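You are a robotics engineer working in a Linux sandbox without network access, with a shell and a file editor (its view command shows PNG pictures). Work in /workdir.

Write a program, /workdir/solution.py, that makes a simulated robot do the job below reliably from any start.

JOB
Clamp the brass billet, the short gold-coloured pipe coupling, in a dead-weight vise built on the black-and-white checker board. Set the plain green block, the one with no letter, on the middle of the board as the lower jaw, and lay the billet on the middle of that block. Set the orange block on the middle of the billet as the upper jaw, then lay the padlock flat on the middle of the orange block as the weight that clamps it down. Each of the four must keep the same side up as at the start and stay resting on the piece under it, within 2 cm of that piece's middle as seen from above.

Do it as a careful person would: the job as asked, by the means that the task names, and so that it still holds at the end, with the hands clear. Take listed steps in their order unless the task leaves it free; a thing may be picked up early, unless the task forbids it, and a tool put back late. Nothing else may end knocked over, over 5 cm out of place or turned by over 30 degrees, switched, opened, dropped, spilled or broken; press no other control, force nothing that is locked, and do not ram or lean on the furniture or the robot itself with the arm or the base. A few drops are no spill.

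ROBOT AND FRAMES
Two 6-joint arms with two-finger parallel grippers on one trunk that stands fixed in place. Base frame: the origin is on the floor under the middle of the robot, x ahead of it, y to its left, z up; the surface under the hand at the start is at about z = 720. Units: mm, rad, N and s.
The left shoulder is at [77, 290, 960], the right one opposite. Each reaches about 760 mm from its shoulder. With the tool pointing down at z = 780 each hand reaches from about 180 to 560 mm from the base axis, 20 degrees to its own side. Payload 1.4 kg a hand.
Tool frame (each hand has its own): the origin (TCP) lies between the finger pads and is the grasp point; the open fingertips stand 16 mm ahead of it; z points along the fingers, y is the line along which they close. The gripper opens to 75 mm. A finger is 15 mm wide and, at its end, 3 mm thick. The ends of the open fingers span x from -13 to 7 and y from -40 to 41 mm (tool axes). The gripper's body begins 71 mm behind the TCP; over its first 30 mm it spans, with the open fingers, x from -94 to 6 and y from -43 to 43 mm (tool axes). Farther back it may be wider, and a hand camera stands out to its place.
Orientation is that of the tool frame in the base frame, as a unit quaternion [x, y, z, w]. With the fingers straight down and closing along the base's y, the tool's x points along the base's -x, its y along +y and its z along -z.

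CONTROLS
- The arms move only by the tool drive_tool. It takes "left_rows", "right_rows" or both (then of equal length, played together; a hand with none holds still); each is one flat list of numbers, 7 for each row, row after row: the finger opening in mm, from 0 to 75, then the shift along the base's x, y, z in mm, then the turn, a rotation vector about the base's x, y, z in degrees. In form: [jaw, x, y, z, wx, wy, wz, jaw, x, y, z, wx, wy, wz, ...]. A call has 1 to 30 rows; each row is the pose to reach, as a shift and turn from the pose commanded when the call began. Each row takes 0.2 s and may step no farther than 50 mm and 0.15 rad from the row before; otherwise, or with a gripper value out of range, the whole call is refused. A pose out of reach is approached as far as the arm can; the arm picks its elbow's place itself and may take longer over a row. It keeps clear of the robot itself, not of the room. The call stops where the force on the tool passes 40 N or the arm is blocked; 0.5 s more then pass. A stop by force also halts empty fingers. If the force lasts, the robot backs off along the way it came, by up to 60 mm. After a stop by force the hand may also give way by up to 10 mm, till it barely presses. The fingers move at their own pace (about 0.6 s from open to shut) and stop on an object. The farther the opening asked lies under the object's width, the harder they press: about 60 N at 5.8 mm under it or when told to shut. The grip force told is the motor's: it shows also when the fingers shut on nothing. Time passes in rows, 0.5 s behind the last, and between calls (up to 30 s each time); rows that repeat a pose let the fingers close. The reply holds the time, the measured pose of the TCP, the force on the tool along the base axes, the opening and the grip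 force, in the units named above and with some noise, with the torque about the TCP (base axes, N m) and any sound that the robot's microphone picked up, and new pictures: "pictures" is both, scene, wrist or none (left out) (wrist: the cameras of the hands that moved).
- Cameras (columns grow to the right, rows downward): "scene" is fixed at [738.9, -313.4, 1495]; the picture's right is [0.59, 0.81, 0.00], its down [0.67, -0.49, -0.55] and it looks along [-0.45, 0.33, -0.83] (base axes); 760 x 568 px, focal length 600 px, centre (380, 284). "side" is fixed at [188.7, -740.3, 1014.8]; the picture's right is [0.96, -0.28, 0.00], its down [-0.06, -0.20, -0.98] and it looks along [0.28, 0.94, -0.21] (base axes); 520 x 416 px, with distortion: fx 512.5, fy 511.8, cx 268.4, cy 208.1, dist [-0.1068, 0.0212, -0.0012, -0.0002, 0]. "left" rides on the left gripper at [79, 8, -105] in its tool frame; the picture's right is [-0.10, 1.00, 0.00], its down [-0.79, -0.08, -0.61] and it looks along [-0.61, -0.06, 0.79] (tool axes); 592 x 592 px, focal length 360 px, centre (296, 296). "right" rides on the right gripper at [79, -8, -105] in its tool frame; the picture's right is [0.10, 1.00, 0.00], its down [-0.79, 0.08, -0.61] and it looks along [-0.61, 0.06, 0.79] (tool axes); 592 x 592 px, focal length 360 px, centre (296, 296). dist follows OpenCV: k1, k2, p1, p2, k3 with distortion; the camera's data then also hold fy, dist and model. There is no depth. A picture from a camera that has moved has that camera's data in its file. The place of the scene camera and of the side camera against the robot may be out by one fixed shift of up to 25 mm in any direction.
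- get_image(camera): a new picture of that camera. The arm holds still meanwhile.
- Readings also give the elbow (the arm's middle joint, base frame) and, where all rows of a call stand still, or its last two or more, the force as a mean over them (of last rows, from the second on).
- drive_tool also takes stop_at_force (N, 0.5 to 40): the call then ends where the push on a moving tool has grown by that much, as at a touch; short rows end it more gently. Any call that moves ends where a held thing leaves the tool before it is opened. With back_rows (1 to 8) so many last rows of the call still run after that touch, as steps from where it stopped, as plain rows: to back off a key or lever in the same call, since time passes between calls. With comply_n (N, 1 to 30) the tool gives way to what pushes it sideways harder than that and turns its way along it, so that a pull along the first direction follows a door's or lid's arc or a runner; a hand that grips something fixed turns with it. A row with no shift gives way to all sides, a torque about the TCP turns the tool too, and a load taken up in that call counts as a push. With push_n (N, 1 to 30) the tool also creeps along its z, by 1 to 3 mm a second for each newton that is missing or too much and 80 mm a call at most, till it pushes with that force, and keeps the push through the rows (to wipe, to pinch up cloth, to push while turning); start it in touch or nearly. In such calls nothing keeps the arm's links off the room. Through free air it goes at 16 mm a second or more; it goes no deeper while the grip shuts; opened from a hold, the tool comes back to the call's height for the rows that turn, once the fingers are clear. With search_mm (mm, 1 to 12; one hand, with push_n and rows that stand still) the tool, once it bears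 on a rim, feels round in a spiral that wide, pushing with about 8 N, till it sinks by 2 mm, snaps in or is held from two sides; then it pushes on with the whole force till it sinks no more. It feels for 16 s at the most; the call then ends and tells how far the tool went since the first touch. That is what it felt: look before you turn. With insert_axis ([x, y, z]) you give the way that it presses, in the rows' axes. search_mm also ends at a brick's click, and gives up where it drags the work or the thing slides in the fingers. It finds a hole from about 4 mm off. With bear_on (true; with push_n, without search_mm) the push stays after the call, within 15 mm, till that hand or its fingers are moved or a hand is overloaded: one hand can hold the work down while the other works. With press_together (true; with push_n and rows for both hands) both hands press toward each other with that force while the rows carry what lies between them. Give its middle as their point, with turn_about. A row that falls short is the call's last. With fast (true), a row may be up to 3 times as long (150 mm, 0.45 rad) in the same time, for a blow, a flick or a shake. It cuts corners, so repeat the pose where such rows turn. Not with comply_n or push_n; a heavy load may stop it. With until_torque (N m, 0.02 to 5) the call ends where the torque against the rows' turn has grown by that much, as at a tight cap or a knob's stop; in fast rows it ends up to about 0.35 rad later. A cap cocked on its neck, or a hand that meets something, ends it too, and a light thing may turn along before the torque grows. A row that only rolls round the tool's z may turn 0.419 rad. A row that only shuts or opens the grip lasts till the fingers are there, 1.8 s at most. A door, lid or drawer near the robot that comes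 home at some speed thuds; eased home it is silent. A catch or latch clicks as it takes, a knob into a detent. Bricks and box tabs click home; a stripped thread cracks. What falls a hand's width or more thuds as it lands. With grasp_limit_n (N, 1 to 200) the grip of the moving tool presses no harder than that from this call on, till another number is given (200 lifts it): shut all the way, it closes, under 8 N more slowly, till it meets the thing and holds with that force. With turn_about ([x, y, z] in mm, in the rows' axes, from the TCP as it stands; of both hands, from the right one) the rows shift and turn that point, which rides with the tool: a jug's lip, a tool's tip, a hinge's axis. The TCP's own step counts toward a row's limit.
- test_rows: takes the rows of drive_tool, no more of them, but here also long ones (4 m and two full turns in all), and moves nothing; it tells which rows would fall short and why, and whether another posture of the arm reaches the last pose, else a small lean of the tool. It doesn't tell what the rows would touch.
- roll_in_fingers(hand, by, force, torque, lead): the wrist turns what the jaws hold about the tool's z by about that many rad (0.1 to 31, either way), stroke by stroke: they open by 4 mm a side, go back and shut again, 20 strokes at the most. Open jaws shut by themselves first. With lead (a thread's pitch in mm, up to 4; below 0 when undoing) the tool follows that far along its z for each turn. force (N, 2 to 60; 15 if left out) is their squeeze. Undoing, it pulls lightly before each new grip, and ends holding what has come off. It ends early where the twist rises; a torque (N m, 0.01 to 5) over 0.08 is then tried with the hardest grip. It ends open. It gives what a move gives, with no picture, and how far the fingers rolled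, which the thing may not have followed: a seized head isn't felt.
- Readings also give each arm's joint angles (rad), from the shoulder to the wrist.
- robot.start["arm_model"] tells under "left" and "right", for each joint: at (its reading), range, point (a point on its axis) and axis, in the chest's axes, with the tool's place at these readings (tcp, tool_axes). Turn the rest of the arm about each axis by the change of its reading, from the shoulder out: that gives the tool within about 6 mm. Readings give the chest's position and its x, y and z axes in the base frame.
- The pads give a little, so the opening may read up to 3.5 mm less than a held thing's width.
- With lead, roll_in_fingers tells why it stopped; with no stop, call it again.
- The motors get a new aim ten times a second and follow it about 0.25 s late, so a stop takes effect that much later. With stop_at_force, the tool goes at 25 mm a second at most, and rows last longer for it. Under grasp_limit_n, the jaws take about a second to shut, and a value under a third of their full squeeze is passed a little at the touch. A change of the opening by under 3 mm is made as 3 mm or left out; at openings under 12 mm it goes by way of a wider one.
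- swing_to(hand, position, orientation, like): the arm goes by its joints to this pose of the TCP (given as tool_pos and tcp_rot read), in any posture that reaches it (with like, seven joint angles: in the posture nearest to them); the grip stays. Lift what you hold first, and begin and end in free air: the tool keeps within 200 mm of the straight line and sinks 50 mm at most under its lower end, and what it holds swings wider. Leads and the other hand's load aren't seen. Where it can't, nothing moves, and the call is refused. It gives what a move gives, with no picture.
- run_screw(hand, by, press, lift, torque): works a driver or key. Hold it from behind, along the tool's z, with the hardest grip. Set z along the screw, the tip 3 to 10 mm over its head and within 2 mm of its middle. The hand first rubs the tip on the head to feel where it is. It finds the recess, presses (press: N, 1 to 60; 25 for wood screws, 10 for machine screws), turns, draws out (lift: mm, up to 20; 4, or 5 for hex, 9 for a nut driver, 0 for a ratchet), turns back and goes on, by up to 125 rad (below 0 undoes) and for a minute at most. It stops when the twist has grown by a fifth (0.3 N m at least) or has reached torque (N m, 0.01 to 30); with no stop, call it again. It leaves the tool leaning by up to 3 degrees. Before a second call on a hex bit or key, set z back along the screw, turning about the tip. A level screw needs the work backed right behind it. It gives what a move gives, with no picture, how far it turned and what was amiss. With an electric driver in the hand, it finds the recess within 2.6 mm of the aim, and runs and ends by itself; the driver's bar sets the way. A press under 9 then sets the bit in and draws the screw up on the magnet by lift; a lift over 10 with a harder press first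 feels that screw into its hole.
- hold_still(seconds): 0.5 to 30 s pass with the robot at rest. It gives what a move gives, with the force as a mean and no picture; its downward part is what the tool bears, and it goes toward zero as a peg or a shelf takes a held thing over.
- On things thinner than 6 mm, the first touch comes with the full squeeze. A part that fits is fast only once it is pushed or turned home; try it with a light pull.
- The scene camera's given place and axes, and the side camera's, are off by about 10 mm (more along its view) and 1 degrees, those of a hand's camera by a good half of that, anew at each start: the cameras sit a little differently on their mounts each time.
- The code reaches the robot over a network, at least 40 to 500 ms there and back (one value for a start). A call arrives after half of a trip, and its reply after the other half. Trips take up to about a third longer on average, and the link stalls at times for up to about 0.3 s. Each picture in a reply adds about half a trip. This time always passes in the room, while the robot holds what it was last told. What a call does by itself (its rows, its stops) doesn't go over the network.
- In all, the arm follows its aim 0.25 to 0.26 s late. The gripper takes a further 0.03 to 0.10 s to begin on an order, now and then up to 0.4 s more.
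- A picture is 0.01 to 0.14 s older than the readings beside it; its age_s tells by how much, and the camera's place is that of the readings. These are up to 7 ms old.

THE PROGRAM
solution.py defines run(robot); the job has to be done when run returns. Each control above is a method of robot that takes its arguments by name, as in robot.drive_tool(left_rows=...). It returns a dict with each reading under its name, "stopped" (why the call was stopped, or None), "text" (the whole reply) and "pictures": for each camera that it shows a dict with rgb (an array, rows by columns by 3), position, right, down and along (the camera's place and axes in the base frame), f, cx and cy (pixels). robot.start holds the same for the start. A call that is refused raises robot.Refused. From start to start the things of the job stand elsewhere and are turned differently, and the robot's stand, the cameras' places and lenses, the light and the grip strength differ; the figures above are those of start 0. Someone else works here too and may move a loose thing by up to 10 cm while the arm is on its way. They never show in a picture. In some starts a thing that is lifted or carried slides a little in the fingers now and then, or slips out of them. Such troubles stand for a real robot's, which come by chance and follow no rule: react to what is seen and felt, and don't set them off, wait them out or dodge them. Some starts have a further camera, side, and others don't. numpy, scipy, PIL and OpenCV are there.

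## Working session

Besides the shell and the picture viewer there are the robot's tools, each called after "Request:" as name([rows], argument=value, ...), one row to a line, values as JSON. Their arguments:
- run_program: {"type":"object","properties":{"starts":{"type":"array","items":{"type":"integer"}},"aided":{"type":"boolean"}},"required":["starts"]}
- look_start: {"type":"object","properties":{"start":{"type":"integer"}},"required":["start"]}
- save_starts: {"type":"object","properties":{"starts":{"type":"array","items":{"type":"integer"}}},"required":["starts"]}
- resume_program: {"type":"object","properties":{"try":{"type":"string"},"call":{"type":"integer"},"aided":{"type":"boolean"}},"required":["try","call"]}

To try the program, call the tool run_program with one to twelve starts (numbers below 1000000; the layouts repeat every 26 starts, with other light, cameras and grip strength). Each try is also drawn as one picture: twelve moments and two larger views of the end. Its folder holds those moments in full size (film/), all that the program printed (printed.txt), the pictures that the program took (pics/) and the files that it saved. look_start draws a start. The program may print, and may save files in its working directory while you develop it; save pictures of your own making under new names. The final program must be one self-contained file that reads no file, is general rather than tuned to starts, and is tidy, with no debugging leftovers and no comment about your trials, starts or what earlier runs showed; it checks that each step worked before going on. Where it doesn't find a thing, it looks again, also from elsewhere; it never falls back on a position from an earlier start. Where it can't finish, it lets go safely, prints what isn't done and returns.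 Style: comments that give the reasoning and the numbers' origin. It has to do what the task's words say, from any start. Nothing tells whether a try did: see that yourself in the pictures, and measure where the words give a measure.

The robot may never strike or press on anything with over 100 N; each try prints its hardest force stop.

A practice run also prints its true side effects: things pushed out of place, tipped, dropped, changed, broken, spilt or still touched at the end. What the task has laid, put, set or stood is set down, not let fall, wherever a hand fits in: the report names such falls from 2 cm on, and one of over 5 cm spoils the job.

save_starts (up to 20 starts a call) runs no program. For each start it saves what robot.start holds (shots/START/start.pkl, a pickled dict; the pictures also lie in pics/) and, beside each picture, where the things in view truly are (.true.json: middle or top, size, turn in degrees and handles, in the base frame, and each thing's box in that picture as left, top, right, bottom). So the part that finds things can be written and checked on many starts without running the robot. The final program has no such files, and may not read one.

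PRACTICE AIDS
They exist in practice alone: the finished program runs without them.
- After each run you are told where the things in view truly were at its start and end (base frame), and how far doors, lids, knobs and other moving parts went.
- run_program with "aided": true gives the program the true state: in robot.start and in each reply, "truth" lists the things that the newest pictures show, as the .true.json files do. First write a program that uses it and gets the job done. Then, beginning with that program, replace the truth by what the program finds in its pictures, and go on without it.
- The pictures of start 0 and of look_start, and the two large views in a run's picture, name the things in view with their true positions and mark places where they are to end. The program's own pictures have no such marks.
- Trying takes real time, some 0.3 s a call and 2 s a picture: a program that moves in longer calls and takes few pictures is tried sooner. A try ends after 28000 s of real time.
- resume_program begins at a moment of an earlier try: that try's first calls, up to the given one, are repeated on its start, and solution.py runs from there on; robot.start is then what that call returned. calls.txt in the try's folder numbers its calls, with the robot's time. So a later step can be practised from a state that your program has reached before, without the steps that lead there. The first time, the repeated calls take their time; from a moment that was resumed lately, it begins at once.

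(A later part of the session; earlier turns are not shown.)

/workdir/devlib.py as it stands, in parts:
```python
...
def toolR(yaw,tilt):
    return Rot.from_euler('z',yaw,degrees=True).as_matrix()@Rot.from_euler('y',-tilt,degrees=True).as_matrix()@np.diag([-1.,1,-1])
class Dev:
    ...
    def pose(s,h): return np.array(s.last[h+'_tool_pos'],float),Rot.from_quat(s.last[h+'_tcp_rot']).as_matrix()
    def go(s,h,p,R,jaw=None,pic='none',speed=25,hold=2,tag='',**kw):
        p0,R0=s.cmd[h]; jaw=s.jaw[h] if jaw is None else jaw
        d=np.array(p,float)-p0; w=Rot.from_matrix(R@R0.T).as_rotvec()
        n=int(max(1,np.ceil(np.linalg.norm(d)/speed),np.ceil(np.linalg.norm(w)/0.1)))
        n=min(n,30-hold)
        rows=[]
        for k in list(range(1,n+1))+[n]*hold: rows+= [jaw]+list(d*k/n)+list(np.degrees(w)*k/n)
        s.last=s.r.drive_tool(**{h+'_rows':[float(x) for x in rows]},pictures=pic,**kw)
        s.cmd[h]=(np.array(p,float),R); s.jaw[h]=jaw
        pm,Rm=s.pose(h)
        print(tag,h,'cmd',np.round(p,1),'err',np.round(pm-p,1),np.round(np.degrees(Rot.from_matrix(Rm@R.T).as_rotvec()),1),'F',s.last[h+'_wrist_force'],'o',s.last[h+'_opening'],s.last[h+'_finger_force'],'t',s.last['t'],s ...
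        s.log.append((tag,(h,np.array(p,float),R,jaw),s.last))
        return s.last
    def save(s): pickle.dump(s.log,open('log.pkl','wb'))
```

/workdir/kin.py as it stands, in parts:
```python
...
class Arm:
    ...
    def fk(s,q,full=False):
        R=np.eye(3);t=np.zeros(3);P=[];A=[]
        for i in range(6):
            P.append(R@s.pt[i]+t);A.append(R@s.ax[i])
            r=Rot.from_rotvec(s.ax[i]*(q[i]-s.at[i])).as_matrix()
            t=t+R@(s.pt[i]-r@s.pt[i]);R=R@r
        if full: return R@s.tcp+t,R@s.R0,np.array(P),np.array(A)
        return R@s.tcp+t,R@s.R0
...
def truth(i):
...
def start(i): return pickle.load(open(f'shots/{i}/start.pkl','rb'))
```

```bash
cd /workdir; ls runs/003_start1 | head -20; head -20 runs/003_start1/printed.txt | cut -c1-150; head -5 runs/003_start1/calls.txt | cut -c1-300; python3 -c "
import pickle
L=pickle.load(open('runs/003_start1/log.pkl','rb'))
for i,(t,c,r) in enumerate(L):
    extra=[l for l in r['text'].split('\n') if not any(l.startswith(k) for k in('t:','left_','right_','chest'))]
    if i in (2,3,4,7,8,9,13,14,23): print(i,extra, r[c[0]+'_joint angles'])
print(L[3][2].keys()); print(L[3][2]['truth'])
"
```

```text
calls.txt
film
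film.png
log.pkl
pics
printed.txt
solution.py
 left cmd [250 330 930] err [ 0.6 -1.4  1.1] [-0.2  0.2  0.3] F [2.1, -0.1, 1.4] o 74.9 0.1 t 2.4 None
cal right cmd [ 441.7 -102.6  875. ] err [-0.2 -0.1  3.6] [ 0.2 -0.4 -0. ] F [0.2, 0.5, 1.2] o 74.9 0.1 t 5.1 None
cal right cmd [ 478.4 -146.5  875. ] err [-0.8  1.5  2.7] [ 0.3 -0.5 -0.2] F [0.8, 1.9, 0.9] o 74.9 0.0 t 7.1 None
cal right cmd [427.1 -47.4 875. ] err [-0.4 -1.5 -2.3] [-0.1  0.3 -0.2] F [3.8, 1.9, 0.3] o 74.9 0.0 t 9.9 None
cal right cmd [ 411.3 -118.4  835.7] err [-1.8  1.4 -3.5] [-0.3  0.5 -0.1] F [3.9, 2.2, -1.1] o 74.9 0.0 t 12.2 None
cal right cmd [ 487.2 -154.   813.6] err [-2.5  1.   2.8] [ 0.  -0.3 -0.4] F [-5.8, -1.4, 0.6] o 74.9 0.1 t 14.3 None
cal right cmd [426.1 -35.8 813.6] err [ 0.6 -1.1  4.5] [ 0.4 -0.5  0.3] F [-3.0, -4.1, 0.2] o 74.9 0.0 t 17.5 None
cal right cmd [488.6 -78.4 815. ] err [ -6.1  -2.1 -11.6] [-1.3  1.6 -0.3] F [8.2, 5.4, -2.4] o 74.9 0.1 t 19.7 None
cal right cmd [485.1 -80.2 800. ] err [-6.7 -1.9 -8.7] [-0.5  1.2 -0.3] F [-5.0, -3.0, -1.2] o 74.9 0.1 t 21.3 None
cal right cmd [453.3 -96.6 800. ] err [-0.6 -0.1 -3.6] [-0.1  0.4 -0.1] F [4.1, 1.6, -1.6] o 74.9 0.2 t 22.7 None
cal right cmd [ 478.4 -129.5  800. ] err [-0.6  0.6  2.9] [ 0.  -0.7 -0.4] F [-4.7, -0.9, -0.4] o 74.9 0.0 t 24.5 None
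cal right cmd [441.  -57.2 800. ] err [ 1.2 -0.7  3.2] [ 0.5 -0.3  0. ] F [-2.4, -2.3, 0.9] o 74.9 0.0 t 26.9 None
cal right cmd [ 394.8 -126.9  935. ] err [-2.   1.   1.7] [-0.1 -0.4  0.1] F [-2.3, -0.3, -0.3] o 74.9 0.0 t 29.3 None
cal right cmd [448.2 -99.3 929.8] err [-31.7 -14.5   5.9] [ 2.6 -5.5  0.1] F [-11.0, -4.9, -2.4] o 74.9 0.1 t 30.3 None
cal right cmd [ 510.8 -193.5  876.7] err [-30.9 -15.   -2.6] [ 4.9 -1.  -0.4] F [4.7, 2.4, -0.8] o 74.9 0.0 t 33.1 None
cal right cmd [407.5   6.2 876.7] err [-30.3 -17.    4.5] [-1.3 -5.6  0.2] F [-3.4, -4.0, -0.7] o 74.9 0.0 t 37.3 None
cal right cmd [ 441.7 -102.6  875. ] err [-30.6 -14.7  -1.8] [ 2.1 -4.7 -0.4] F [4.0, 2.2, -0.5] o 74.9 0.0 t 39.9 None
t: 39.9
left_tool_pos: [249.6, 328.7, 930.4]
left_tcp_rot: [-0.003, 1.0, -0.002, -0.003]
1 2.4 s drive_tool
2 5.1 s drive_tool
3 7.1 s drive_tool
4 9.9 s drive_tool
5 12.2 s drive_tool
2 ["right joints allow a turn about the tool's z of: [2.094, -2.094]"] [0.476, 0.857, 0.0, 1.009, 1.267, 1.571, 0.0]
3 ["right joints allow a turn about the tool's z of: [2.618, -1.571]"] [0.403, 0.913, 0.0, 0.911, 1.307, 1.573, -0.506]
4 ["right joints allow a turn about the tool's z of: [1.571, -2.618]"] [0.552, 0.929, 0.0, 0.904, 1.314, 1.569, 0.511]
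7 ["right joints allow a turn about the tool's z of: [1.396, -2.793]"] [0.623, 0.74, 0.0, 1.445, 0.737, 1.733, 0.649]
8 ["right joints allow a turn about the tool's z of: [2.094, -2.094]"] [0.482, 1.347, 0.0, 0.37, 1.459, 1.58, 0.009]
9 ["right joints allow a turn about the tool's z of: [2.094, -2.094]"] [0.48, 0.878, 0.0, 1.312, 0.712, 1.571, 0.007]
13 ["right joints allow a turn about the tool's z of: [2.094, -2.094]"] [0.483, 0.586, 0.0, 1.236, 1.314, 1.576, 0.005]
14 ['right hand out of reach, approached as far as the arm can: row 2 (row 2: joint 4 at its end (1 is at the shoulder); short by 14.0 mm and 0.035 rad)', "right joints allow a turn about the tool's z of: [2.094, -2.094]"] [0.483, 0.819, 0.0, 0.866, 1.527, 1.574, 0.003]
23 ["left joints allow a turn about the tool's z of: [2.443, -1.745]"] [0.684, 0.843, 0.0, 1.269, 0.796, 1.716, 0.333]
dict_keys(['stopped', 'text', 't', 'left_tool_pos', 'left_tcp_rot', 'left_wrist_force', 'left_mean force', 'left_torque', 'left_opening', 'left_finger_force', 'left_joint angles', 'left_elbow', 'right_tool_pos', 'right_tcp_rot', 'right_wrist_force', 'right_mean force', 'right_torque', 'right_opening', 'right_finger_force', 'right_joint angles', 'right_elbow', "right joints allow a turn about the tool's z of", 'chest position', 'chest axes', 'truth', 'pictures'])
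[{'name': 'toy block', 'centre': [446.0, 127.0, 740.0], 'size': [50.0, 50.0, 40.0], 'yaw': -117.0, 'tilt': 0, 'foot_top_z': [720.0, 760.0]}, {'name': 'checker board', 'centre': [559.0, -42.0, 725.0], 'size': [130.0, 100.0, 10.0], 'yaw': 168.0, 'tilt': 0, 'foot_top_z': [720.0, 730.0]}, {'name': 'brass coupling', 'centre': [387.0, 21.0, 734.0], 'size': [52.0, 31.0, 27.0], 'yaw': -90.0, 'tilt': 0, 'foot_top_z': [720.0, 747.0]}, {'name': 'toy block', 'centre': [608.0, 121.0, 735.0], 'size': [50.0, 50.0, 30.0], 'yaw': 117.0, 'tilt': 0, 'foot_top_z': [720.0, 750.0]}, {'name': 'padlock', 'centre': [413.0, -82.0, 727.0], 'size': [40.0, 62.0, 15.0], 'yaw': -90.0, 'tilt': 0, 'foot_top_z': [720.0, 735.0]}]
```

```bash
cd /workdir; cat > a1.py <<'E'
from kin import *
import cv2
def pnp(pic):
    g=cv2.cvtColor(pic['rgb'],cv2.COLOR_RGB2GRAY)
    g2=cv2.resize(g,None,fx=2,fy=2,interpolation=cv2.INTER_CUBIC)
    ok,c=cv2.findChessboardCornersSB(g2,(7,5),flags=cv2.CALIB_CB_ACCURACY)
    if not ok: return None
    c=(c.reshape(-1,2)+0.5)/2-0.5
    return c
if __name__=='__main__':
  L=pickle.load(open('runs/003_start4/log.pkl','rb'))
  ims=[]
  for i in (8,9,10):
    t,c,r=L[i]; pic=r['pictures'][c[0]]
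    ims.append(pic['rgb'])
    cs=pnp(pic); print(cs is not None, pic['f'],pic['cx'],pic['cy'])
    if cs is not None:
        G=np.array([[(x-3)*14,(y-2)*14] for y in range(5) for x in range(7)],float)
        H,_=cv2.findHomography(G*4+296,cs)
        rect=cv2.warpPerspective(pic['rgb'],H,(592,592),flags=cv2.WARP_INVERSE_MAP|cv2.INTER_CUBIC)
        cv2.rectangle(rect,(296-260,296-200),(296+260,296+200),(255,0,0),1)
  cv2.imwrite('viz/a.png',np.hstack(ims[1:]+[rect])[:,:,::-1])
E
python3 a1.py
```

```text
True 360.1 296.0 296.0
True 360.1 296.0 296.0
False 360.1 296.0 296.0
```

View /workdir/viz/a.png

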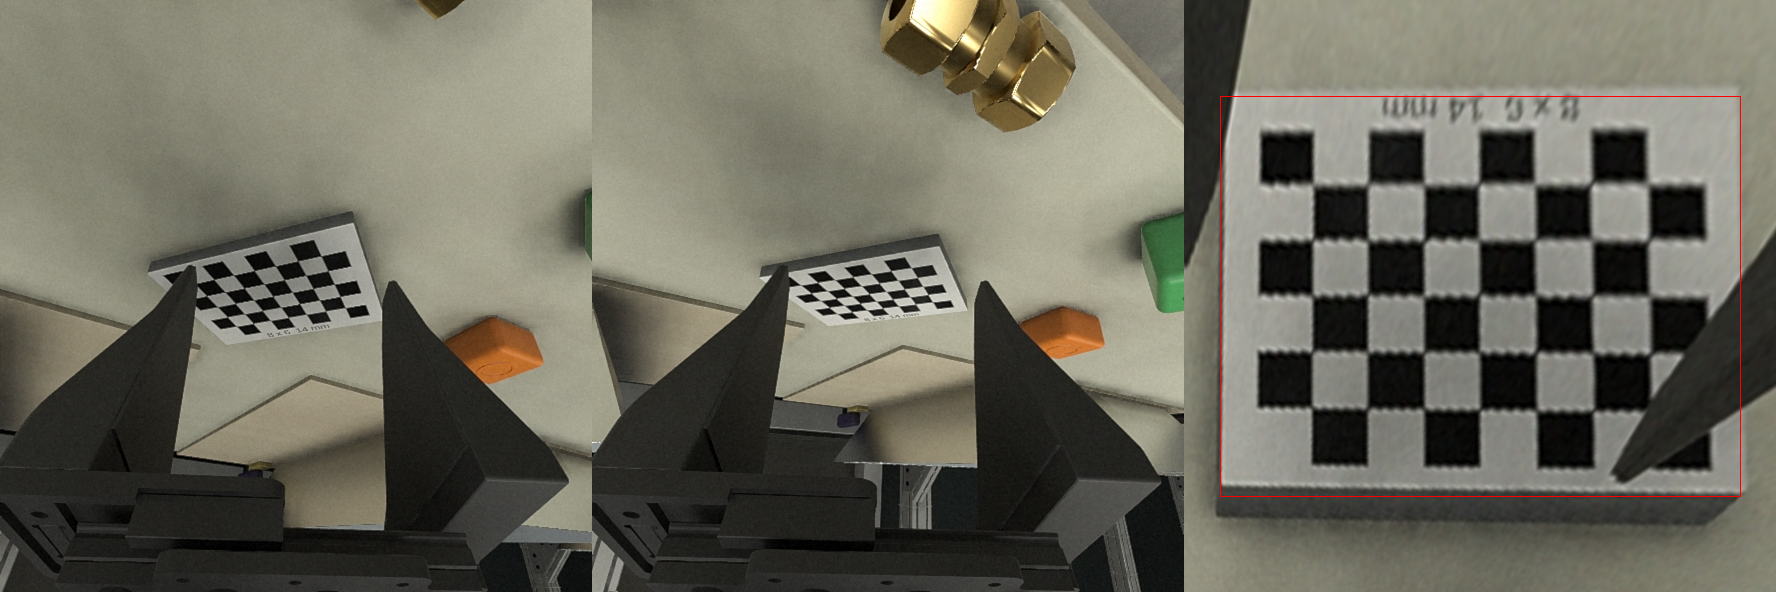

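```bash
cd /workdir; cat > a2.py <<'E'
from a1 import *
import sys
G=np.array([[(x-3)*14,(y-2)*14,0] for y in range(5) for x in range(7)],float)
def camR(pic):
    U,_,V=np.linalg.svd(np.array([pic['right'],pic['down'],pic['along']]).T); return U@V
def collect(run,st):
  L=pickle.load(open(run+'/log.pkl','rb')); T=truth(st%26)['board']
  out=[]
  for i,(t,c,r) in enumerate(L):
    if t!='cal': continue
    h=c[0];pic=r['pictures'][h]; cs=pnp(pic)
    if cs is None: continue
    K=np.array([[pic['f'],0,pic['cx']-0.5],[0,pic['f'],pic['cy']-0.5],[0,0,1]])
    ok,rv,tv=cv2.solvePnP(G,cs,K,None,flags=cv2.SOLVEPNP_IPPE)
    ok,rv,tv=cv2.solvePnP(G,cs,K,None,rv,tv,True)
    res=np.sqrt(np.mean((cv2.projectPoints(G,rv,tv,K,None)[0].reshape(-1,2)-cs)**2))
    Rcb=Rot.from_rotvec(rv.ravel()).as_matrix(); Rc=camR(pic)
    best=None
    for F in (np.diag([1,1,1]),np.diag([-1,-1,1]),np.diag([1,-1,-1]),np.diag([-1,1,-1])):
        Rb=Rot.from_euler('z',T['yaw'],degrees=True).as_matrix()@F
        Rt=Rb@Rcb.T; e=Rot.from_matrix(Rt@Rc.T).as_rotvec()
        if best is None or np.linalg.norm(e)<best[0]: best=(np.linalg.norm(e),e,Rt,F)
    _,e,Rt,F=best
    Rb=Rot.from_euler('z',T['yaw'],degrees=True).as_matrix()
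    pb=np.array(T['centre'])+[0,0,5]+Rb@np.array([0,2.5,0])
    pt=pb-Rt@tv.ravel()
    tcp=np.array(r[h+'_tool_pos']); tcp_t=pt+Rt@Rc.T@(tcp-pic['position'])
    out.append(dict(i=i,h=h,q=np.array(r[h+'_joint angles'])[J],Rc=Rc,pc=pic['position'],Rt=Rt,pt=pt,cs=cs,K=K,F=F,tcp=tcp,R=Rot.from_quat(r[h+'_tcp_rot']).as_matrix(),force=r[h+'_wrist_force']))
    print(i,h,f'res {res:.2f} d {np.linalg.norm(tv):.0f} rot',np.round(np.degrees(e),1),'cam',np.round(pt-pic['position'],1),'tcp',np.round(tcp_t-tcp,1),np.round(out[-1]['q'],2))
  return out
if __name__=='__main__':
  for st in (1,4,6):
    print(st); pickle.dump(collect(f'runs/003_start{st}',st),open(f'cal{st}.pkl','wb'))
E
python3 a2.py
```

```text
1
2 right res 0.06 d 334 rot [-1.4 -3.4  2.5] cam [-1.9  3.5  6.6] tcp [2.3 4.  9.8] [0.48 0.86 1.01 1.27 1.57 0.  ]
3 right res 0.06 d 332 rot [-1.7 -3.3  2.5] cam [ 1.5  7.1 11.3] tcp [ 4.6  6.  11.9] [ 0.4   0.91  0.91  1.31  1.57 -0.51]
4 right res 0.06 d 330 rot [-1.1 -3.5  2.2] cam [-4.8  0.2  3.2] tcp [0.9 1.3 7.9] [0.55 0.93 0.9  1.31 1.57 0.51]
5 right res 0.10 d 331 rot [-1.6 -3.5  1.8] cam [-2.4  1.4  8.3] tcp [ 0.8  2.  12.3] [0.48 0.52 1.75 0.62 1.57 0.  ]
6 right res 0.09 d 294 rot [-2.2 -3.6  2. ] cam [ 1.7  3.2 14.1] tcp [ 3.6  1.9 13.8] [ 0.33  0.74  1.45  0.73  1.41 -0.65]
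7 right res 0.12 d 299 rot [-1.2 -3.1  1.7] cam [-6.6  0.2  6.7] tcp [-2.6  1.8 12.5] [0.62 0.74 1.44 0.74 1.73 0.65]
8 right res 0.47 d 250 rot [ 0.  -6.8  2.4] cam [ 5.3  9.7 19.3] tcp [15.8 12.6 27.6] [0.48 1.35 0.37 1.46 1.58 0.01]
9 right res 0.59 d 252 rot [-3.  -1.4  1.8] cam [-12.1  -2.1   5.8] tcp [-11.7  -3.8   5.2] [0.48 0.88 1.31 0.71 1.57 0.01]
10 right res 0.11 d 275 rot [-1.8 -3.5  1.3] cam [-4.1  0.4  9.9] tcp [-1.9  0.8 14.1] [0.48 0.62 1.79 0.3  1.57 0.  ]
12 right res 0.21 d 279 rot [-1.3 -3.   1.5] cam [-6.  -1.9  9. ] tcp [-3.6 -0.2 14.6] [0.59 0.64 1.71 0.38 1.76 0.43]
13 right res 0.08 d 412 rot [-1.3 -3.6  2.5] cam [-1.3  3.5  5.8] tcp [3.2 4.3 9.2] [0.48 0.59 1.24 1.31 1.58 0.  ]
14 right res 0.07 d 393 rot [-1.  -3.8  2.6] cam [-1.3  4.3  4. ] tcp [4.1 5.2 7.5] [0.48 0.82 0.87 1.53 1.57 0.  ]
15 right res 0.17 d 369 rot [-2.5 -3.1  2.4] cam [ 5.3  6.2 18.7] tcp [ 6.3  3.2 15.8] [ 0.24  0.67  1.33  1.06  1.42 -1.01]
16 right res 0.10 d 380 rot [-0.6 -3.3  2. ] cam [-8.7  0.6  4.9] tcp [-3.2  3.1 10.8] [0.71 0.64 1.35 1.04 1.73 1.01]
17 right res 0.06 d 354 rot [-1.5 -3.6  2.2] cam [-1.8  2.9  6.8] tcp [ 2.3  3.5 10.4] [0.48 0.62 1.43 1.01 1.58 0.01]
19 left res 0.06 d 346 rot [ 0.2 -4.1  2.5] cam [-10.   -3.5  16.2] tcp [-0.6 -0.3 20.7] [0.59 1.17 0.44 1.54 1.57 0.01]
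20 left res 0.06 d 346 rot [ 1.1 -2.7  2.4] cam [-13.   -2.4  11.3] tcp [-6.8  2.4 13.9] [0.62 1.18 0.4  1.56 1.57 0.2 ]
21 left res 0.06 d 357 rot [ 2.  -3.   2.3] cam [-10.   -1.9  18.8] tcp [-1.7  2.3 17.2] [ 0.47  1.12  0.55  1.47  1.57 -0.81]
22 left res 0.12 d 356 rot [ 0.8 -2.2  3.1] cam [-13.8   1.8  13.3] tcp [-6.7  6.5 14.8] [ 0.53  0.62  1.61  0.66  1.54 -0.32]
23 left res 0.07 d 307 rot [-0.1 -2.5  2.9] cam [-15.9  -3.1   9.9] tcp [-10.9   1.7  14.2] [0.68 0.84 1.27 0.8  1.72 0.33]
25 left res 0.08 d 291 rot [-0.1 -5.1  2.6] cam [-5.  -3.2 25.3] tcp [ 6.8 -1.4 29.4] [ 0.52  1.35  0.31  1.43  1.54 -0.45]
26 left res 0.11 d 287 rot [ 1.2 -1.5  3. ] cam [-17.7   3.1  11.8] tcp [-11.3   8.   11.7] [ 0.52  0.88  1.32  0.64  1.52 -0.45]
28 left res 0.20 d 302 rot [-0.6 -2.   3.2] cam [-17.7   0.5  10.1] tcp [-12.5   5.4  14.3] [ 0.63  0.66  1.72  0.28  1.72 -0.04]
30 left res 0.09 d 440 rot [ 1.4 -2.7  2.6] cam [-11.1   0.8  13.6] tcp [-3.1  5.2 13.9] [ 0.5   0.6   1.23  1.25  1.54 -0.47]
31 left res 0.07 d 421 rot [ 1.5 -3.   2.4] cam [-10.7   0.2  14.6] tcp [-2.5  4.4 14.9] [ 0.52  0.87  0.77  1.52  1.55 -0.46]
32 left res 0.08 d 374 rot [-0.1 -2.8  2.6] cam [-15.6  -4.9   8. ] tcp [-10.8  -0.6  12.9] [0.75 0.71 1.27 1.01 1.74 0.55]
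34 left res 0.08 d 384 rot [ 1.2 -2.5  2.8] cam [-12.3   1.6  14.2] tcp [-4.6  6.  14.8] [ 0.51  0.65  1.38  0.97  1.53 -0.47]
4
2 right res 0.06 d 328 rot [-0.4 -0.6  0.8] cam [-3.8  2.2 -4.6] tcp [-3.4  2.3 -4.3] [0.53 0.95 0.83 1.35 1.57 0.  ]
3 right res 0.06 d 324 rot [-0.7 -0.5  0.8] cam [-2.1  1.  -2.8] tcp [-2.2  0.3 -3.3] [ 0.45  1.03  0.69  1.41  1.57 -0.51]
4 right res 0.07 d 318 rot [-0.2 -0.9  0.5] cam [-3.7  1.8 -8.1] tcp [-2.1  2.  -6.9] [0.6  1.06 0.66 1.43 1.57 0.51]
5 right res 0.19 d 325 rot [-0.8 -0.7  0.8] cam [-4.1  1.1 -5.1] tcp [-3.8  1.3 -4.8] [0.53 0.58 1.66 0.65 1.58 0.01]
6 right res 0.09 d 288 rot [-1.  -0.7  0.9] cam [-1.8 -0.4 -2.1] tcp [-2.3 -1.2 -3.2] [ 0.38  0.81  1.33  0.79  1.41 -0.65]
7 right res 0.10 d 285 rot [-0.3 -0.9  0.5] cam [-2.6  0.3 -7.9] tcp [-1.5  0.9 -6.4] [0.66 0.81 1.33 0.78 1.72 0.65]
8 right res 0.17 d 249 rot [-0.5 -0.6  0.7] cam [-2.6  1.8 -5.3] tcp [-2.1  1.8 -4.9] [0.55 1.33 0.34 1.43 1.59 0.11]
9 right res 0.59 d 240 rot [-0.6 -0.4  0.9] cam [-4.3 -0.6 -4. ] tcp [-4.6 -0.  -4. ] [0.55 0.9  1.26 0.69 1.59 0.1 ]
11 right res 0.09 d 270 rot [-1.1 -0.9  0.7] cam [-3.2  0.1 -3. ] tcp [-3.4 -0.  -3.5] [ 0.42  0.66  1.71  0.34  1.38 -0.32]
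13 right res 0.07 d 408 rot [-0.6 -0.7  0.7] cam [-4.5  4.5 -4.9] tcp [-3.9  4.3 -4.5] [0.55 0.6  1.22 1.28 1.59 0.11]
14 right res 0.06 d 387 rot [-0.5 -0.7  0.8] cam [-3.8  4.2 -5.1] tcp [-3.   4.3 -4.6] [0.55 0.85 0.81 1.52 1.58 0.1 ]
15 right res 0.07 d 359 rot [-1.1 -0.7  0.9] cam [-1.3  0.8 -1.7] tcp [-1.8 -0.5 -3.3] [ 0.31  0.7   1.28  1.04  1.4  -0.91]
16 right res 0.08 d 372 rot [ 0.  -1.1  0.7] cam [-3.3  2.7 -9.6] tcp [-1.4  3.9 -7.8] [0.79 0.7  1.25 1.08 1.76 1.12]
17 right res 0.08 d 348 rot [-0.7 -0.7  0.7] cam [-4.6  2.7 -5.3] tcp [-4.1  2.6 -4.9] [0.55 0.65 1.38 0.99 1.59 0.1 ]
19 left res 0.10 d 331 rot [-2.9 -2.3  1.4] cam [-4.2  9.  -8.7] tcp [ 1.   5.5 -3.4] [0.55 1.02 0.68 1.41 1.57 0.  ]
20 left res 0.08 d 327 rot [-2.8 -2.3  1.3] cam [-7.6 10.2 -8.5] tcp [-3.   7.2 -4.4] [0.62 1.13 0.51 1.5  1.57 0.5 ]
21 left res 0.06 d 326 rot [-3.  -1.9  1.2] cam [-4.1  8.1 -9.7] tcp [ 0.9  3.4 -4.5] [ 0.48  1.14  0.49  1.51  1.57 -0.5 ]
22 left res 0.06 d 339 rot [-2.  -0.3  0.9] cam [ -9.8  13.8 -10.6] tcp [-8.4 12.2 -8. ] [ 0.55  0.61  1.64  0.67  1.56 -0.01]
23 left res 0.16 d 290 rot [-3.  -1.9  0.9] cam [-5.4  8.3 -5.6] tcp [-2.5  5.9 -1.3] [0.69 0.86 1.24 0.82 1.72 0.64]
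24 left res 0.14 d 293 rot [-2.9 -1.7  0.7] cam [ 0.8  6.3 -5.5] tcp [4.3 3.  0.7] [ 0.41  0.85  1.26  0.82  1.42 -0.64]
25 left res 0.08 d 258 rot [-4.8 -5.2  1.1] cam [8.6 2.9 2.6] tcp [18.6 -4.  13.9] [ 0.52  1.34  0.32  1.43  1.54 -0.16]
26 left res 0.08 d 259 rot [-3.3 -2.   0.6] cam [-9.  13.7 -9.8] tcp [-5.8 10.8 -2.5] [ 0.52  0.85  1.31  0.62  1.54 -0.15]
27 left res 0.06 d 279 rot [-3.1 -1.7  0.2] cam [-0.3  7.7 -4.4] tcp [1.5 5.3 2.7] [ 0.52  0.64  1.78  0.23  1.54 -0.15]
30 left res 0.08 d 414 rot [-2.9 -2.1  1.2] cam [-2.5  7.9 -8. ] tcp [ 2.3  4.3 -2.4] [ 0.52  0.6   1.2   1.27  1.54 -0.16]
31 left res 0.09 d 395 rot [-3.  -2.3  1.3] cam [-2.9  8.7 -8.1] tcp [ 2.6  4.6 -2.6] [ 0.52  0.88  0.74  1.53  1.55 -0.15]
32 left res 0.12 d 364 rot [-2.9 -1.9  1. ] cam [-7.   6.9 -6.3] tcp [-4.4  4.4 -3.1] [0.77 0.7  1.27 1.02 1.75 0.86]
33 left res 0.14 d 381 rot [-2.5 -1.9  1. ] cam [ 1.6  4.  -3.9] tcp [6.  0.6 0.9] [ 0.28  0.72  1.2   1.11  1.36 -1.17]
34 left res 0.10 d 355 rot [-3.  -1.9  1.1] cam [-1.9  8.7 -7.5] tcp [ 2.4  5.2 -1.6] [ 0.52  0.65  1.38  0.97  1.54 -0.17]
6
2 right res 0.06 d 329 rot [-0.6  2.6 -2.4] cam [-1.6  7.3  2.6] tcp [-4.5  3.5 -0.8] [0.55 0.88 0.96 1.29 1.57 0.  ]
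3 right res 0.05 d 330 rot [-0.3  2.6 -2.5] cam [-7.6  2.3  0.5] tcp [-9.3 -0.  -1.6] [ 0.47  0.95  0.83  1.35  1.57 -0.51]
5 right res 0.08 d 325 rot [-0.5  3.  -2. ] cam [-4.4  6.   1.6] tcp [-6.7  2.4 -3.2] [0.54 0.55 1.71 0.64 1.57 0.  ]
6 right res 0.14 d 291 rot [-0.2  3.1 -2.1] cam [-10.7   1.4   0.3] tcp [-11.6  -0.6  -2.4] [ 0.4   0.77  1.4   0.76  1.42 -0.64]
7 right res 0.09 d 284 rot [-0.8  3.  -2.4] cam [5.2 6.  1.9] tcp [ 1.3  0.6 -3.4] [0.69 0.77 1.4  0.76 1.73 0.64]
8 right res 0.07 d 250 rot [-2.6  5.7 -2.5] cam [-11.    0.9  -5.8] tcp [-19.5  -6.6 -14.1] [0.55 1.32 0.34 1.44 1.58 0.03]
9 right res 0.23 d 235 rot [ 0.   2.1 -2.1] cam [0.7 7.7 4.6] tcp [-0.3  4.7  1.6] [0.55 0.92 1.26 0.74 1.58 0.03]
10 right res 0.11 d 270 rot [-0.4  3.2 -1.8] cam [-5.3  4.5  0.6] tcp [-6.9  1.  -5.2] [0.55 0.63 1.78 0.29 1.58 0.03]
12 right res 0.27 d 271 rot [-0.5  3.3 -1.7] cam [1.1 3.6 2. ] tcp [-1.6 -0.3 -4.6] [0.67 0.65 1.71 0.37 1.76 0.45]
13 right res 0.06 d 409 rot [-0.5  2.6 -2.4] cam [-1.4  8.4  2.4] tcp [-4.2  4.6 -0.9] [0.55 0.6  1.2  1.32 1.58 0.04]
14 right res 0.06 d 387 rot [-0.6  2.4 -2.5] cam [-1.   8.7  2.4] tcp [-3.8  4.9 -0.6] [0.55 0.83 0.84 1.51 1.57 0.02]
15 right res 0.06 d 367 rot [-0.1  3.  -2.4] cam [-13.1   0.   -0.4] tcp [-13.6  -0.8  -1.5] [ 0.31  0.68  1.31  1.06  1.41 -0.98]
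17 right res 0.06 d 350 rot [-0.6  2.9 -2.3] cam [-2.8  7.2  2.2] tcp [-5.7  3.2 -1.9] [0.55 0.62 1.42 1.   1.58 0.04]
19 left res 0.05 d 337 rot [ 1.7  2.8 -1.2] cam [ 4.8  9.4 10.6] tcp [-1.6 11.3  6.1] [0.56 0.93 0.87 1.32 1.57 0.01]
20 left res 0.09 d 334 rot [ 2.   2.8 -1.2] cam [3.3 7.5 9.5] tcp [-2.2  9.6  5.2] [0.63 1.01 0.72 1.4  1.57 0.51]
21 left res 0.07 d 331 rot [ 1.4  2.8 -1.6] cam [4.3 8.5 7.3] tcp [-3.  10.3  4. ] [ 0.49  1.03  0.74  1.39  1.57 -0.51]
22 left res 0.15 d 334 rot [ 2.1  3.  -1.5] cam [ 2.5 12.1  8.1] tcp [-3.6 13.2  1.8] [ 0.56  0.57  1.68  0.65  1.57 -0.01]
23 left res 0.12 d 292 rot [ 2.7  2.8 -1.2] cam [0.4 8.4 6.7] tcp [-3.9 10.1  1.2] [0.7  0.79 1.35 0.78 1.73 0.64]
24 left res 0.13 d 299 rot [ 1.7  2.6 -1.4] cam [ 2.3 10.2  6.2] tcp [-3.8 11.8  1.6] [ 0.42  0.79  1.35  0.77  1.41 -0.65]
25 left res 0.07 d 260 rot [ 3.8  6.2 -1.3] cam [-9.3 18.  -0.9] tcp [-21.7  23.4 -11.2] [ 0.55  1.32  0.33  1.4   1.55 -0.08]
27 left res 0.19 d 279 rot [ 2.3  2.8 -1.6] cam [ 0.6 12.9  4. ] tcp [-4.6 13.  -3.3] [ 0.55  0.63  1.77  0.28  1.56 -0.06]
28 left res 0.15 d 276 rot [ 2.7  2.7 -1.3] cam [-1.1 11.5  4.2] tcp [-4.9 11.8 -2.9] [0.67 0.65 1.71 0.34 1.76 0.35]
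30 left res 0.08 d 420 rot [ 1.6  3.  -1.3] cam [ 6.3  9.2 11. ] tcp [-0.4 10.8  6.5] [ 0.55  0.59  1.22  1.3   1.56 -0.07]
31 left res 0.06 d 394 rot [ 1.4  2.8 -1.3] cam [ 6.6  9.4 10.3] tcp [ 0.2 10.9  6.3] [ 0.55  0.84  0.83  1.48  1.56 -0.07]
32 left res 0.09 d 365 rot [ 2.8  2.8 -1.1] cam [1.9 5.9 6.3] tcp [-2.2  8.4  2.2] [0.79 0.7  1.29 1.05 1.74 0.94]
33 left res 0.09 d 383 rot [ 1.3  2.7 -1.5] cam [4.8 9.2 6.4] tcp [-1.7 11.   3.9] [ 0.31  0.68  1.28  1.07  1.39 -1.08]
34 left res 0.07 d 357 rot [ 1.8  3.  -1.4] cam [ 4.4 11.   9.4] tcp [-2.3 12.4  4.2] [ 0.55  0.64  1.39  0.99  1.56 -0.07]
```

```bash
cd /workdir; cat > a3.py <<'E'
from kin import *
import cv2
G=np.array([[(x-3)*14,(y-2)*14,0] for y in range(5) for x in range(7)],float)
np.set_printoptions(suppress=True,linewidth=200,precision=2)
for st in (1,4,6):
  s=start(st); C=pickle.load(open(f'cal{st}.pkl','rb')); T=truth(st)['board']
  for h in('right','left'):
    a=Arm(s,h); D=[c for c in C if c['h']==h and c['i'] not in (8,9,25,26)]
    print('fk check',np.max([np.linalg.norm(a.fk(c['q'])[0]-c['tcp']) for c in D]).round(2))
    def pred(x,c,mode):
        dq=x[:6].copy()
        p0,R0,P,A=a.fk(c['q'],True)
        if mode>=1:
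            for k,j in enumerate((1,2,3)):
                dq[j]+=x[18+k]*np.cross(p0-P[j],[0,0,-1])@A[j]/500
        p1,R1=a.fk(c['q']+dq)
        dR=R1@R0.T
        Rc=dR@c['Rc']@Rot.from_rotvec(x[6:9]).as_matrix()
        pc=p1+dR@(c['pc']-p0)+Rc@x[9:12]
        Rw=Rot.from_rotvec(x[12:15]).as_matrix(); b=np.array(T['centre'])
        return Rw@(pc-b)+b+x[15:18],Rw@Rc
    for mode in (0,1):
      def res(x,pr=True):
        r=[]
        for c in D:
            pc,Rc=pred(x,c,mode)
            b=np.array(T['centre'])
            r+=list((Rc.T@(b-pc)-c['Rt'].T@(b-c['pt']))/0.3)+list(np.degrees(Rot.from_matrix(Rc@c['Rt'].T).as_rotvec())/0.1)
        if pr: r+=list(x[:6]/0.05)+list(x[6:9]/0.01)+list(x[9:12]/4)+list(x[12:15]/[1e-5,1e-5,0.005])+list(x[15:18]/[.5,.5,.1])+list(x[18:]/0.02)
        return np.array(r)
      o=least_squares(res,np.zeros(21),x_scale=[.01]*9+[1]*3+[.01]*3+[1]*3+[.01]*3); r=res(o.x,False).reshape(-1,6)*[.3,.3,.3,.1,.1,.1]
      print(st,h,mode,'dq',np.degrees(o.x[:6]),'cr',np.degrees(o.x[6:9]),'ct',o.x[9:12],'fl',np.degrees(o.x[18:]),'rms',np.sqrt((r**2).mean(0)))
E
python3 a3.py
```

```text
fk check 0.73
1 right 0 dq [ 1.39 -0.59  1.19 -2.96  2.4  -2.04] cr [ 0.02 -0.27 -0.03] ct [-2.93  8.37 -8.81] fl [0. 0. 0.] rms [0.97 0.75 0.76 0.23 0.23 0.13]
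1 right 1 dq [ 1.41 -2.41  2.7  -2.97  2.41 -1.98] cr [ 0.13 -0.23 -0.06] ct [-3.06  7.32 -7.38] fl [ 1.55 -2.19  1.85] rms [0.98 0.55 0.91 0.19 0.19 0.13]
fk check 0.68
1 left 0 dq [ 1.11 -1.86  2.51 -2.58  2.56  3.2 ] cr [0.27 0.07 0.03] ct [  3.34   2.39 -14.65] fl [0. 0. 0.] rms [1.44 3.81 0.79 0.33 0.43 0.08]
1 left 1 dq [ 1.29 -2.05 -0.09 -2.18  2.81  3.36] cr [ 0.42 -0.1  -0.16] ct [  4.42   2.06 -12.02] fl [ 0.3   4.16 -0.92] rms [1.35 3.7  0.64 0.28 0.37 0.08]
fk check 0.86
4 right 0 dq [ 0.2  -0.29  1.12 -1.42  0.74 -1.52] cr [0.25 0.2  0.08] ct [ 1.46 -2.07  0.28] fl [0. 0. 0.] rms [0.97 0.63 0.66 0.19 0.2  0.17]
4 right 1 dq [ 0.2  -0.88  1.19 -1.53  0.74 -1.53] cr [0.3  0.2  0.08] ct [ 1.43 -2.06  0.54] fl [ 0.51  0.33 -0.5 ] rms [0.97 0.59 0.62 0.18 0.21 0.17]
fk check 0.74
4 left 0 dq [-0.31 -1.68  2.73 -3.17 -1.43  1.04] cr [-1.04  0.12  0.15] ct [ 6.85 -7.08  0.18] fl [0. 0. 0.] rms [1.67 5.17 0.95 0.36 0.51 0.11]
4 left 1 dq [-0.31 -1.55  7.15 -2.61 -1.39  0.83] cr [-1.2   0.21 -0.01] ct [ 6.42 -9.71  0.92] fl [-0.46 -9.45  8.76] rms [1.66 4.62 1.21 0.37 0.44 0.11]
fk check 0.76
6 right 0 dq [-1.24  0.82  0.28  1.5  -1.16  1.39] cr [ 0.14  0.04 -0.43] ct [ 8.8   5.44 -0.96] fl [0. 0. 0.] rms [0.48 0.94 0.59 0.11 0.2  0.12]
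6 right 1 dq [-1.17  1.46 -1.71  2.16 -1.1   1.48] cr [ 0.35  0.1  -0.36] ct [8.29 3.99 2.13] fl [-0.83  2.5   1.55] rms [0.42 0.48 0.25 0.09 0.09 0.12]
fk check 0.71
6 left 0 dq [-0.94  1.44 -0.86  2.78 -0.29 -1.11] cr [0.08 0.08 0.34] ct [-2.33  4.47 -8.94] fl [0. 0. 0.] rms [0.75 1.18 0.7  0.18 0.14 0.16]
6 left 1 dq [-0.91  3.   -3.33  3.43 -0.28 -0.97] cr [0.16 0.03 0.39] ct [-2.1   4.05 -7.39] fl [-1.34  2.79  0.75] rms [0.76 0.83 0.65 0.15 0.13 0.16]
```

```bash
cd /workdir; sed -i "s/^        print(tag,h,'cmd'/        s.p(tag,h,'cmd'/" devlib.py; cat >> devlib.py <<'E'
    def p(s,*a): print(*a,file=open('out.txt','a'))
E
cat > exp2_body.py <<'E'
def run(robot):
    D=Dev(robot); b=np.array(D.T['board']['centre'],float)
    try:
        h,sg='right',-1
        D.go('left',[250,330,930],toolR(0,0))
        base=np.array([60,sg*300]); az=np.degrees(np.arctan2(b[1]-base[1],b[0]-base[0]))
        for dy,tilt,dist in [(0,5,200),(25,5,200),(-25,5,200),(0,20,200),(30,15,160),(-30,15,160),(0,5,280),(45,10,220),(-45,10,220)]:
            R=toolR(az+dy,tilt); p=b-dist*(R@np.array([-0.66,0,0.75]))
            D.go(h,p,R,pic='wrist',tag='cal',hold=4)
        R=toolR(az,20); p=b-150*(R@np.array([-0.66,0,0.75]))
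        D.go(h,p+[0,0,20],R); D.go(h,p,R,pic='wrist',tag='step',hold=4)
        u=np.array([np.cos(np.radians(az)),np.sin(np.radians(az)),0]); v=np.array([-u[1],u[0],0]); z=np.array([0,0,1.])
        for d in [-z]*3+[z]*6+[-z]*6+[u]*4+[-u]*5+[v]*4+[-v]*5:
            p=p+2*d; D.go(h,p,R,pic='wrist',tag='step',hold=1)
        for n in('billet','padlock','green'):
            c=np.array(D.T[n]['centre'],float)
            for yaw,tilt,dist in [(0,0,70),(0,-20,70),(45,-10,70),(90,-10,70),(90,20,90),(-40,0,70),(0,25,90)]:
                if n=='green' and yaw not in(0,45): continue
                R=toolR(yaw,tilt); p=c-dist*(R@np.array([-0.3,0,0.95])); p[2]=max(p[2],805)
                D.go(h,p,R,pic='wrist',tag=n,hold=4); D.cmd[h]=D.pose(h) if 'out of reach' in D.last['text'] else D.cmd[h]
    finally: D.save()
E
cat devlib.py exp2_body.py > solution.py
```

```text
(no output)
```

Request:
run_program(starts=[4,21], aided=true)

```text
start 4: the program ran to its end; ended at 143 s after 63 calls; force stops 0; side effects: none; picture: runs/004_start4/film.png
truly, at the start (base frame, mm): toy block middle [395.0, 107.0, 740.0], turned 65.0 degrees; checker board middle [560.0, -9.0, 725.0], turned 142.0 degrees; brass coupling middle [383.0, -72.0, 734.0], turned -90.0 degrees; toy block middle [521.0, 164.0, 735.0], turned 4.0 degrees; padlock middle [407.0, -182.0, 727.0], turned -90.0 degrees
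truly, at the end (base frame, mm): toy block middle [395.0, 107.0, 740.0], turned 65.0 degrees; checker board middle [560.0, -9.0, 725.0], turned 142.0 degrees; brass coupling middle [383.0, -72.0, 734.0], turned -90.0 degrees; toy block middle [521.0, 164.0, 735.0], turned 4.0 degrees; padlock middle [407.0, -182.0, 727.0], turned -90.0 degrees

start 21: the program ran to its end; ended at 121 s after 63 calls; force stops 0; side effects: none; picture: runs/004_start21/film.png
truly, at the start (base frame, mm): toy block middle [340.0, 136.0, 740.0], turned 12.0 degrees; checker board middle [514.0, -116.0, 725.0], turned 137.0 degrees; brass coupling middle [341.0, 52.0, 734.0], turned -90.0 degrees; toy block middle [542.0, 22.0, 735.0], turned -162.0 degrees; padlock middle [363.0, -48.0, 727.0], turned -90.0 degrees
truly, at the end (base frame, mm): toy block middle [340.0, 136.0, 740.0], turned 12.0 degrees; checker board middle [514.0, -116.0, 725.0], turned 137.0 degrees; brass coupling middle [341.0, 52.0, 734.0], turned -90.0 degrees; toy block middle [542.0, 22.0, 735.0], turned -162.0 degrees; padlock middle [363.0, -48.0, 727.0], turned -90.0 degrees
```

```bash
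cd /workdir; cat > a4.py <<'E'
from a2 import *
np.set_printoptions(suppress=True,linewidth=200,precision=1,floatmode='fixed',sign=' ')
st=21
L=pickle.load(open(f'runs/004_start{st}/log.pkl','rb')); a=Arm(L[0][2],'right'); first=None
for t,c,r in L:
    if t!='step': continue
    pic=r['pictures']['right']; cs=pnp(pic)
    K=np.array([[pic['f'],0,pic['cx']-0.5],[0,pic['f'],pic['cy']-0.5],[0,0,1]])
    p=np.array(r['right_tool_pos']); q=np.array(r['right_joint angles'])[J]; qc,_=a.ik(c[1],c[2],q)
    tr=None
    if cs is not None:
        ok,rv,tv=cv2.solvePnP(G,cs,K,None,flags=cv2.SOLVEPNP_IPPE); ok,rv,tv=cv2.solvePnP(G,cs,K,None,rv,tv,True)
        Rcb=Rot.from_rotvec(rv.ravel()).as_matrix(); Rc=camR(pic)
        if first is None: first=(Rc@Rcb,pic['position']+Rc@tv.ravel(),Rc.T@(p-pic['position']),p,c[1])
        Rt=first[0]@Rcb.T
        if np.trace(Rt@Rc.T)<2.9: Rt=first[0]@np.diag([-1,-1,1])@Rcb.T
        tr=first[1]-Rt@tv.ravel()+Rt@first[2]
    print('cmd',c[1]-first[4],'read',p-first[3],'true-read',None if tr is None else tr-p,'qerr',np.degrees(q-qc)*10,'F',np.array(r['right_wrist_force']),r['t'])
ims=[]
for st in (4,21):
  L=pickle.load(open(f'runs/004_start{st}/log.pkl','rb'))
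  for n in ('billet','padlock'):
    X=[r['pictures']['right']['rgb'][60:400,150:450] for t,c,r in L if t==n]
    ims.append(np.hstack(X[:6]))
cv2.imwrite('viz/a.png',np.vstack(ims)[:,:,::-1])
E
python3 a4.py
```

```text
cmd [ 0.0  0.0  0.0] read [ 0.0  0.0  0.0] true-read [-0.0 -0.0  0.0] qerr [-0.6 -7.0 -3.5  0.4  1.2  1.7] F [-1.1  0.8  1.5] 34.9
cmd [ 0.0  0.0 -2.0] read [-1.3 -0.1 -2.7] true-read [ 0.0 -0.1 -0.2] qerr [-0.6 -6.4 -2.1  0.8  1.2  1.7] F [ 0.3  1.0  1.5] 36.0
cmd [ 0.0  0.0 -4.0] read [-1.9 -0.5 -4.5] true-read [ 0.3  0.3  0.2] qerr [-0.6 -7.7 -0.6  1.1  1.2  1.7] F [-0.6  0.7  2.4] 37.1
cmd [ 0.0  0.0 -6.0] read [-1.7  0.0 -6.5] true-read [ 0.1 -0.4 -0.0] qerr [ 0.5 -6.7 -1.9  2.6  1.2  1.7] F [ 0.7  0.7  2.2] 38.2
cmd [ 0.0  0.0 -4.0] read [-1.8  0.2 -6.4] true-read [ 0.2 -0.5 -0.2] qerr [ 0.5 -3.7 -0.5 -1.8  1.2  1.7] F [ 0.9  0.7  0.7] 39.3
cmd [ 0.0  0.0 -2.0] read [-2.7 -0.6 -6.4] true-read [ 0.1 -0.1 -0.6] qerr [-0.6 -0.8  0.8 -3.2  1.2  1.7] F [ 0.6  1.0 -0.2] 40.3
cmd [ 0.0  0.0  0.0] read [-3.5 -0.9 -6.5] true-read [-0.2 -0.1 -0.3] qerr [ 0.5  1.0  2.2 -4.7  1.2  1.7] F [ 1.6  0.8 -1.0] 41.4
cmd [ 0.0  0.0  2.0] read [-5.5 -1.8 -6.7] true-read [-0.1 -0.2 -0.4] qerr [ 0.5  4.0  3.6 -3.9  1.2  1.7] F [ 0.3  1.0 -2.0] 42.5
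cmd [ 0.0  0.0  4.0] read [-6.4 -2.1 -6.1] true-read [-0.0 -0.3 -0.7] qerr [ 0.5  6.4  3.8 -5.4  1.2  1.7] F [-0.1  1.2 -0.9] 43.6
cmd [ 0.0  0.0  6.0] read [-6.9 -2.2 -4.7] true-read [-0.1 -0.4 -0.5] qerr [ 0.5  5.7  5.4 -6.9  1.2  1.7] F [-0.4  1.1 -2.4] 44.7
cmd [ 0.0  0.0  4.0] read [-6.8 -2.3 -4.7] true-read [-0.1 -0.4 -0.4] qerr [ 0.5  2.9  3.9 -2.5  1.2  1.7] F [ 0.4 -0.1 -1.8] 45.8
cmd [ 0.0  0.0  2.0] read [-5.7 -1.8 -4.8] true-read [-0.1 -0.4 -0.5] qerr [ 0.5  1.1  2.5  0.1  1.2  1.7] F [ 0.8  0.3  0.6] 46.8
cmd [ 0.0  0.0  0.0] read [-4.7 -1.3 -4.6] true-read [-0.0 -0.1  0.1] qerr [ 0.5 -1.8  1.1  0.5  1.2  1.7] F [-0.1  1.2 -0.2] 47.9
cmd [ 0.0  0.0 -2.0] read [-2.8 -0.8 -4.4] true-read [-0.2 -0.3 -0.3] qerr [ 0.5 -4.8  0.8  0.8  1.2  1.7] F [ 0.1  0.4  1.0] 49.0
cmd [ 0.0  0.0 -4.0] read [-2.1 -0.5 -4.5] true-read [ 0.3 -0.2 -0.2] qerr [ 0.5 -7.7 -0.6  2.3  1.2  1.7] F [ 0.2  0.4  0.9] 50.1
cmd [ 0.0  0.0 -6.0] read [-1.0  0.2 -6.7] true-read [ 0.2 -0.6 -0.1] qerr [ 0.5 -6.7 -1.9  0.3  1.2  1.6] F [ 0.4  0.0  1.9] 51.2
cmd [ 1.9  0.8 -6.0] read [-1.6 -0.5 -8.6] true-read [ 0.1  0.2  0.3] qerr [-0.6 -6.2  3.5 -1.6  1.2  1.7] F [-4.8 -1.5  2.6] 52.2
cmd [ 3.7  1.5 -6.0] read [-0.7  0.0 -9.4] true-read [-0.1  0.3 -0.0] qerr [-0.6 -6.7  6.0 -3.6  1.2  1.7] F [-3.9 -1.7  1.5] 53.3
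cmd [ 5.6  2.3 -6.0] read [  1.2   0.8 -10.0] true-read [ 0.1  0.1 -0.2] qerr [-0.6 -4.9  6.3 -5.6  1.2  1.7] F [-3.2 -0.7  0.1] 54.4
cmd [ 7.4  3.0 -6.0] read [ 3.9  2.0 -9.5] true-read [-0.1 -0.0 -0.1] qerr [-0.6 -5.4  4.8 -5.4  1.2  1.7] F [-3.0 -1.5  0.8] 55.5
cmd [ 5.6  2.3 -6.0] read [ 3.9  2.1 -9.5] true-read [ 0.0 -0.5 -0.2] qerr [ 0.5 -2.0 -0.5 -3.4  1.2  1.7] F [-1.5 -0.5  0.6] 56.5
cmd [ 3.7  1.5 -6.0] read [ 3.9  1.9 -9.4] true-read [-0.2 -0.1 -0.1] qerr [-0.6  0.8 -4.8 -1.5  1.2  1.7] F [ 1.6  0.2  0.3] 57.6
cmd [ 1.9  0.8 -6.0] read [ -0.8  -0.2 -11.9] true-read [-0.1  0.3 -0.7] qerr [-0.6  4.1 -3.3  0.6  1.2  1.7] F [ 2.6  1.8  0.1] 58.7
cmd [ 0.0  0.0 -6.0] read [ -4.4  -1.6 -14.0] true-read [ 0.2  0.1 -0.8] qerr [-0.6  6.4 -1.8  0.3  1.2  1.7] F [ 4.5  1.6 -1.4] 59.8
cmd [-1.9 -0.8 -6.0] read [ -6.5  -2.2 -14.3] true-read [ 0.2  0.1 -0.6] qerr [-0.6  6.9 -2.0  0.5  1.2  1.7] F [ 3.4  1.7 -1.5] 60.8
cmd [-2.6  1.1 -6.0] read [ -6.7  -1.5 -14.3] true-read [ 0.4 -0.7 -0.6] qerr [-2.3  6.9 -2.0  0.5  0.1 -1.5] F [ 2.6  1.4 -1.9] 61.9
cmd [-3.4  3.0 -6.0] read [ -7.1  -0.1 -14.2] true-read [ 0.4 -1.6 -0.6] qerr [-3.3  6.8 -2.0  0.5 -1.0 -3.5] F [ 4.3  1.7 -2.6] 63.0
cmd [-4.1  4.8 -6.0] read [ -8.4   2.0 -14.4] true-read [ 0.9 -1.2 -0.7] qerr [-2.7  6.8 -0.7 -0.7 -1.6 -3.8] F [ 3.7  0.6 -1.3] 64.1
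cmd [-4.9  6.7 -6.0] read [ -9.6   4.1 -14.7] true-read [ 0.5 -1.3 -0.2] qerr [-3.2  6.8 -0.1 -0.7 -2.8 -3.5] F [ 3.1  0.4 -1.3] 65.2
cmd [-4.1  4.8 -6.0] read [ -9.6   3.7 -14.9] true-read [ 0.6 -1.0 -0.4] qerr [ 0.2  6.8  1.0 -1.8 -1.7 -0.4] F [ 2.6  1.2 -1.9] 66.2
cmd [-3.4  3.0 -6.0] read [ -9.1   2.8 -14.7] true-read [ 0.1 -0.1 -0.5] qerr [ 1.8  5.7 -0.2 -1.8 -1.1  2.8] F [ 2.8  1.7 -1.1] 67.3
cmd [-2.6  1.1 -6.0] read [ -8.9   2.2 -14.5] true-read [-0.2  0.4 -0.7] qerr [ 4.0  5.8  0.8 -1.8  0.0  4.8] F [ 3.2  1.8 -1.9] 68.4
cmd [-1.9 -0.8 -6.0] read [ -7.4  -1.5 -14.7] true-read [-0.0  0.7 -0.8] qerr [ 1.1  5.8  0.8 -1.7  1.2  3.9] F [ 2.2 -0.5 -1.7] 69.5
cmd [-1.1 -2.6 -6.0] read [ -6.7  -3.2 -14.4] true-read [-0.1  0.5 -0.9] qerr [ 1.6  5.8  0.8 -1.8  1.2  4.2] F [ 2.8  2.1 -1.4] 70.6
```

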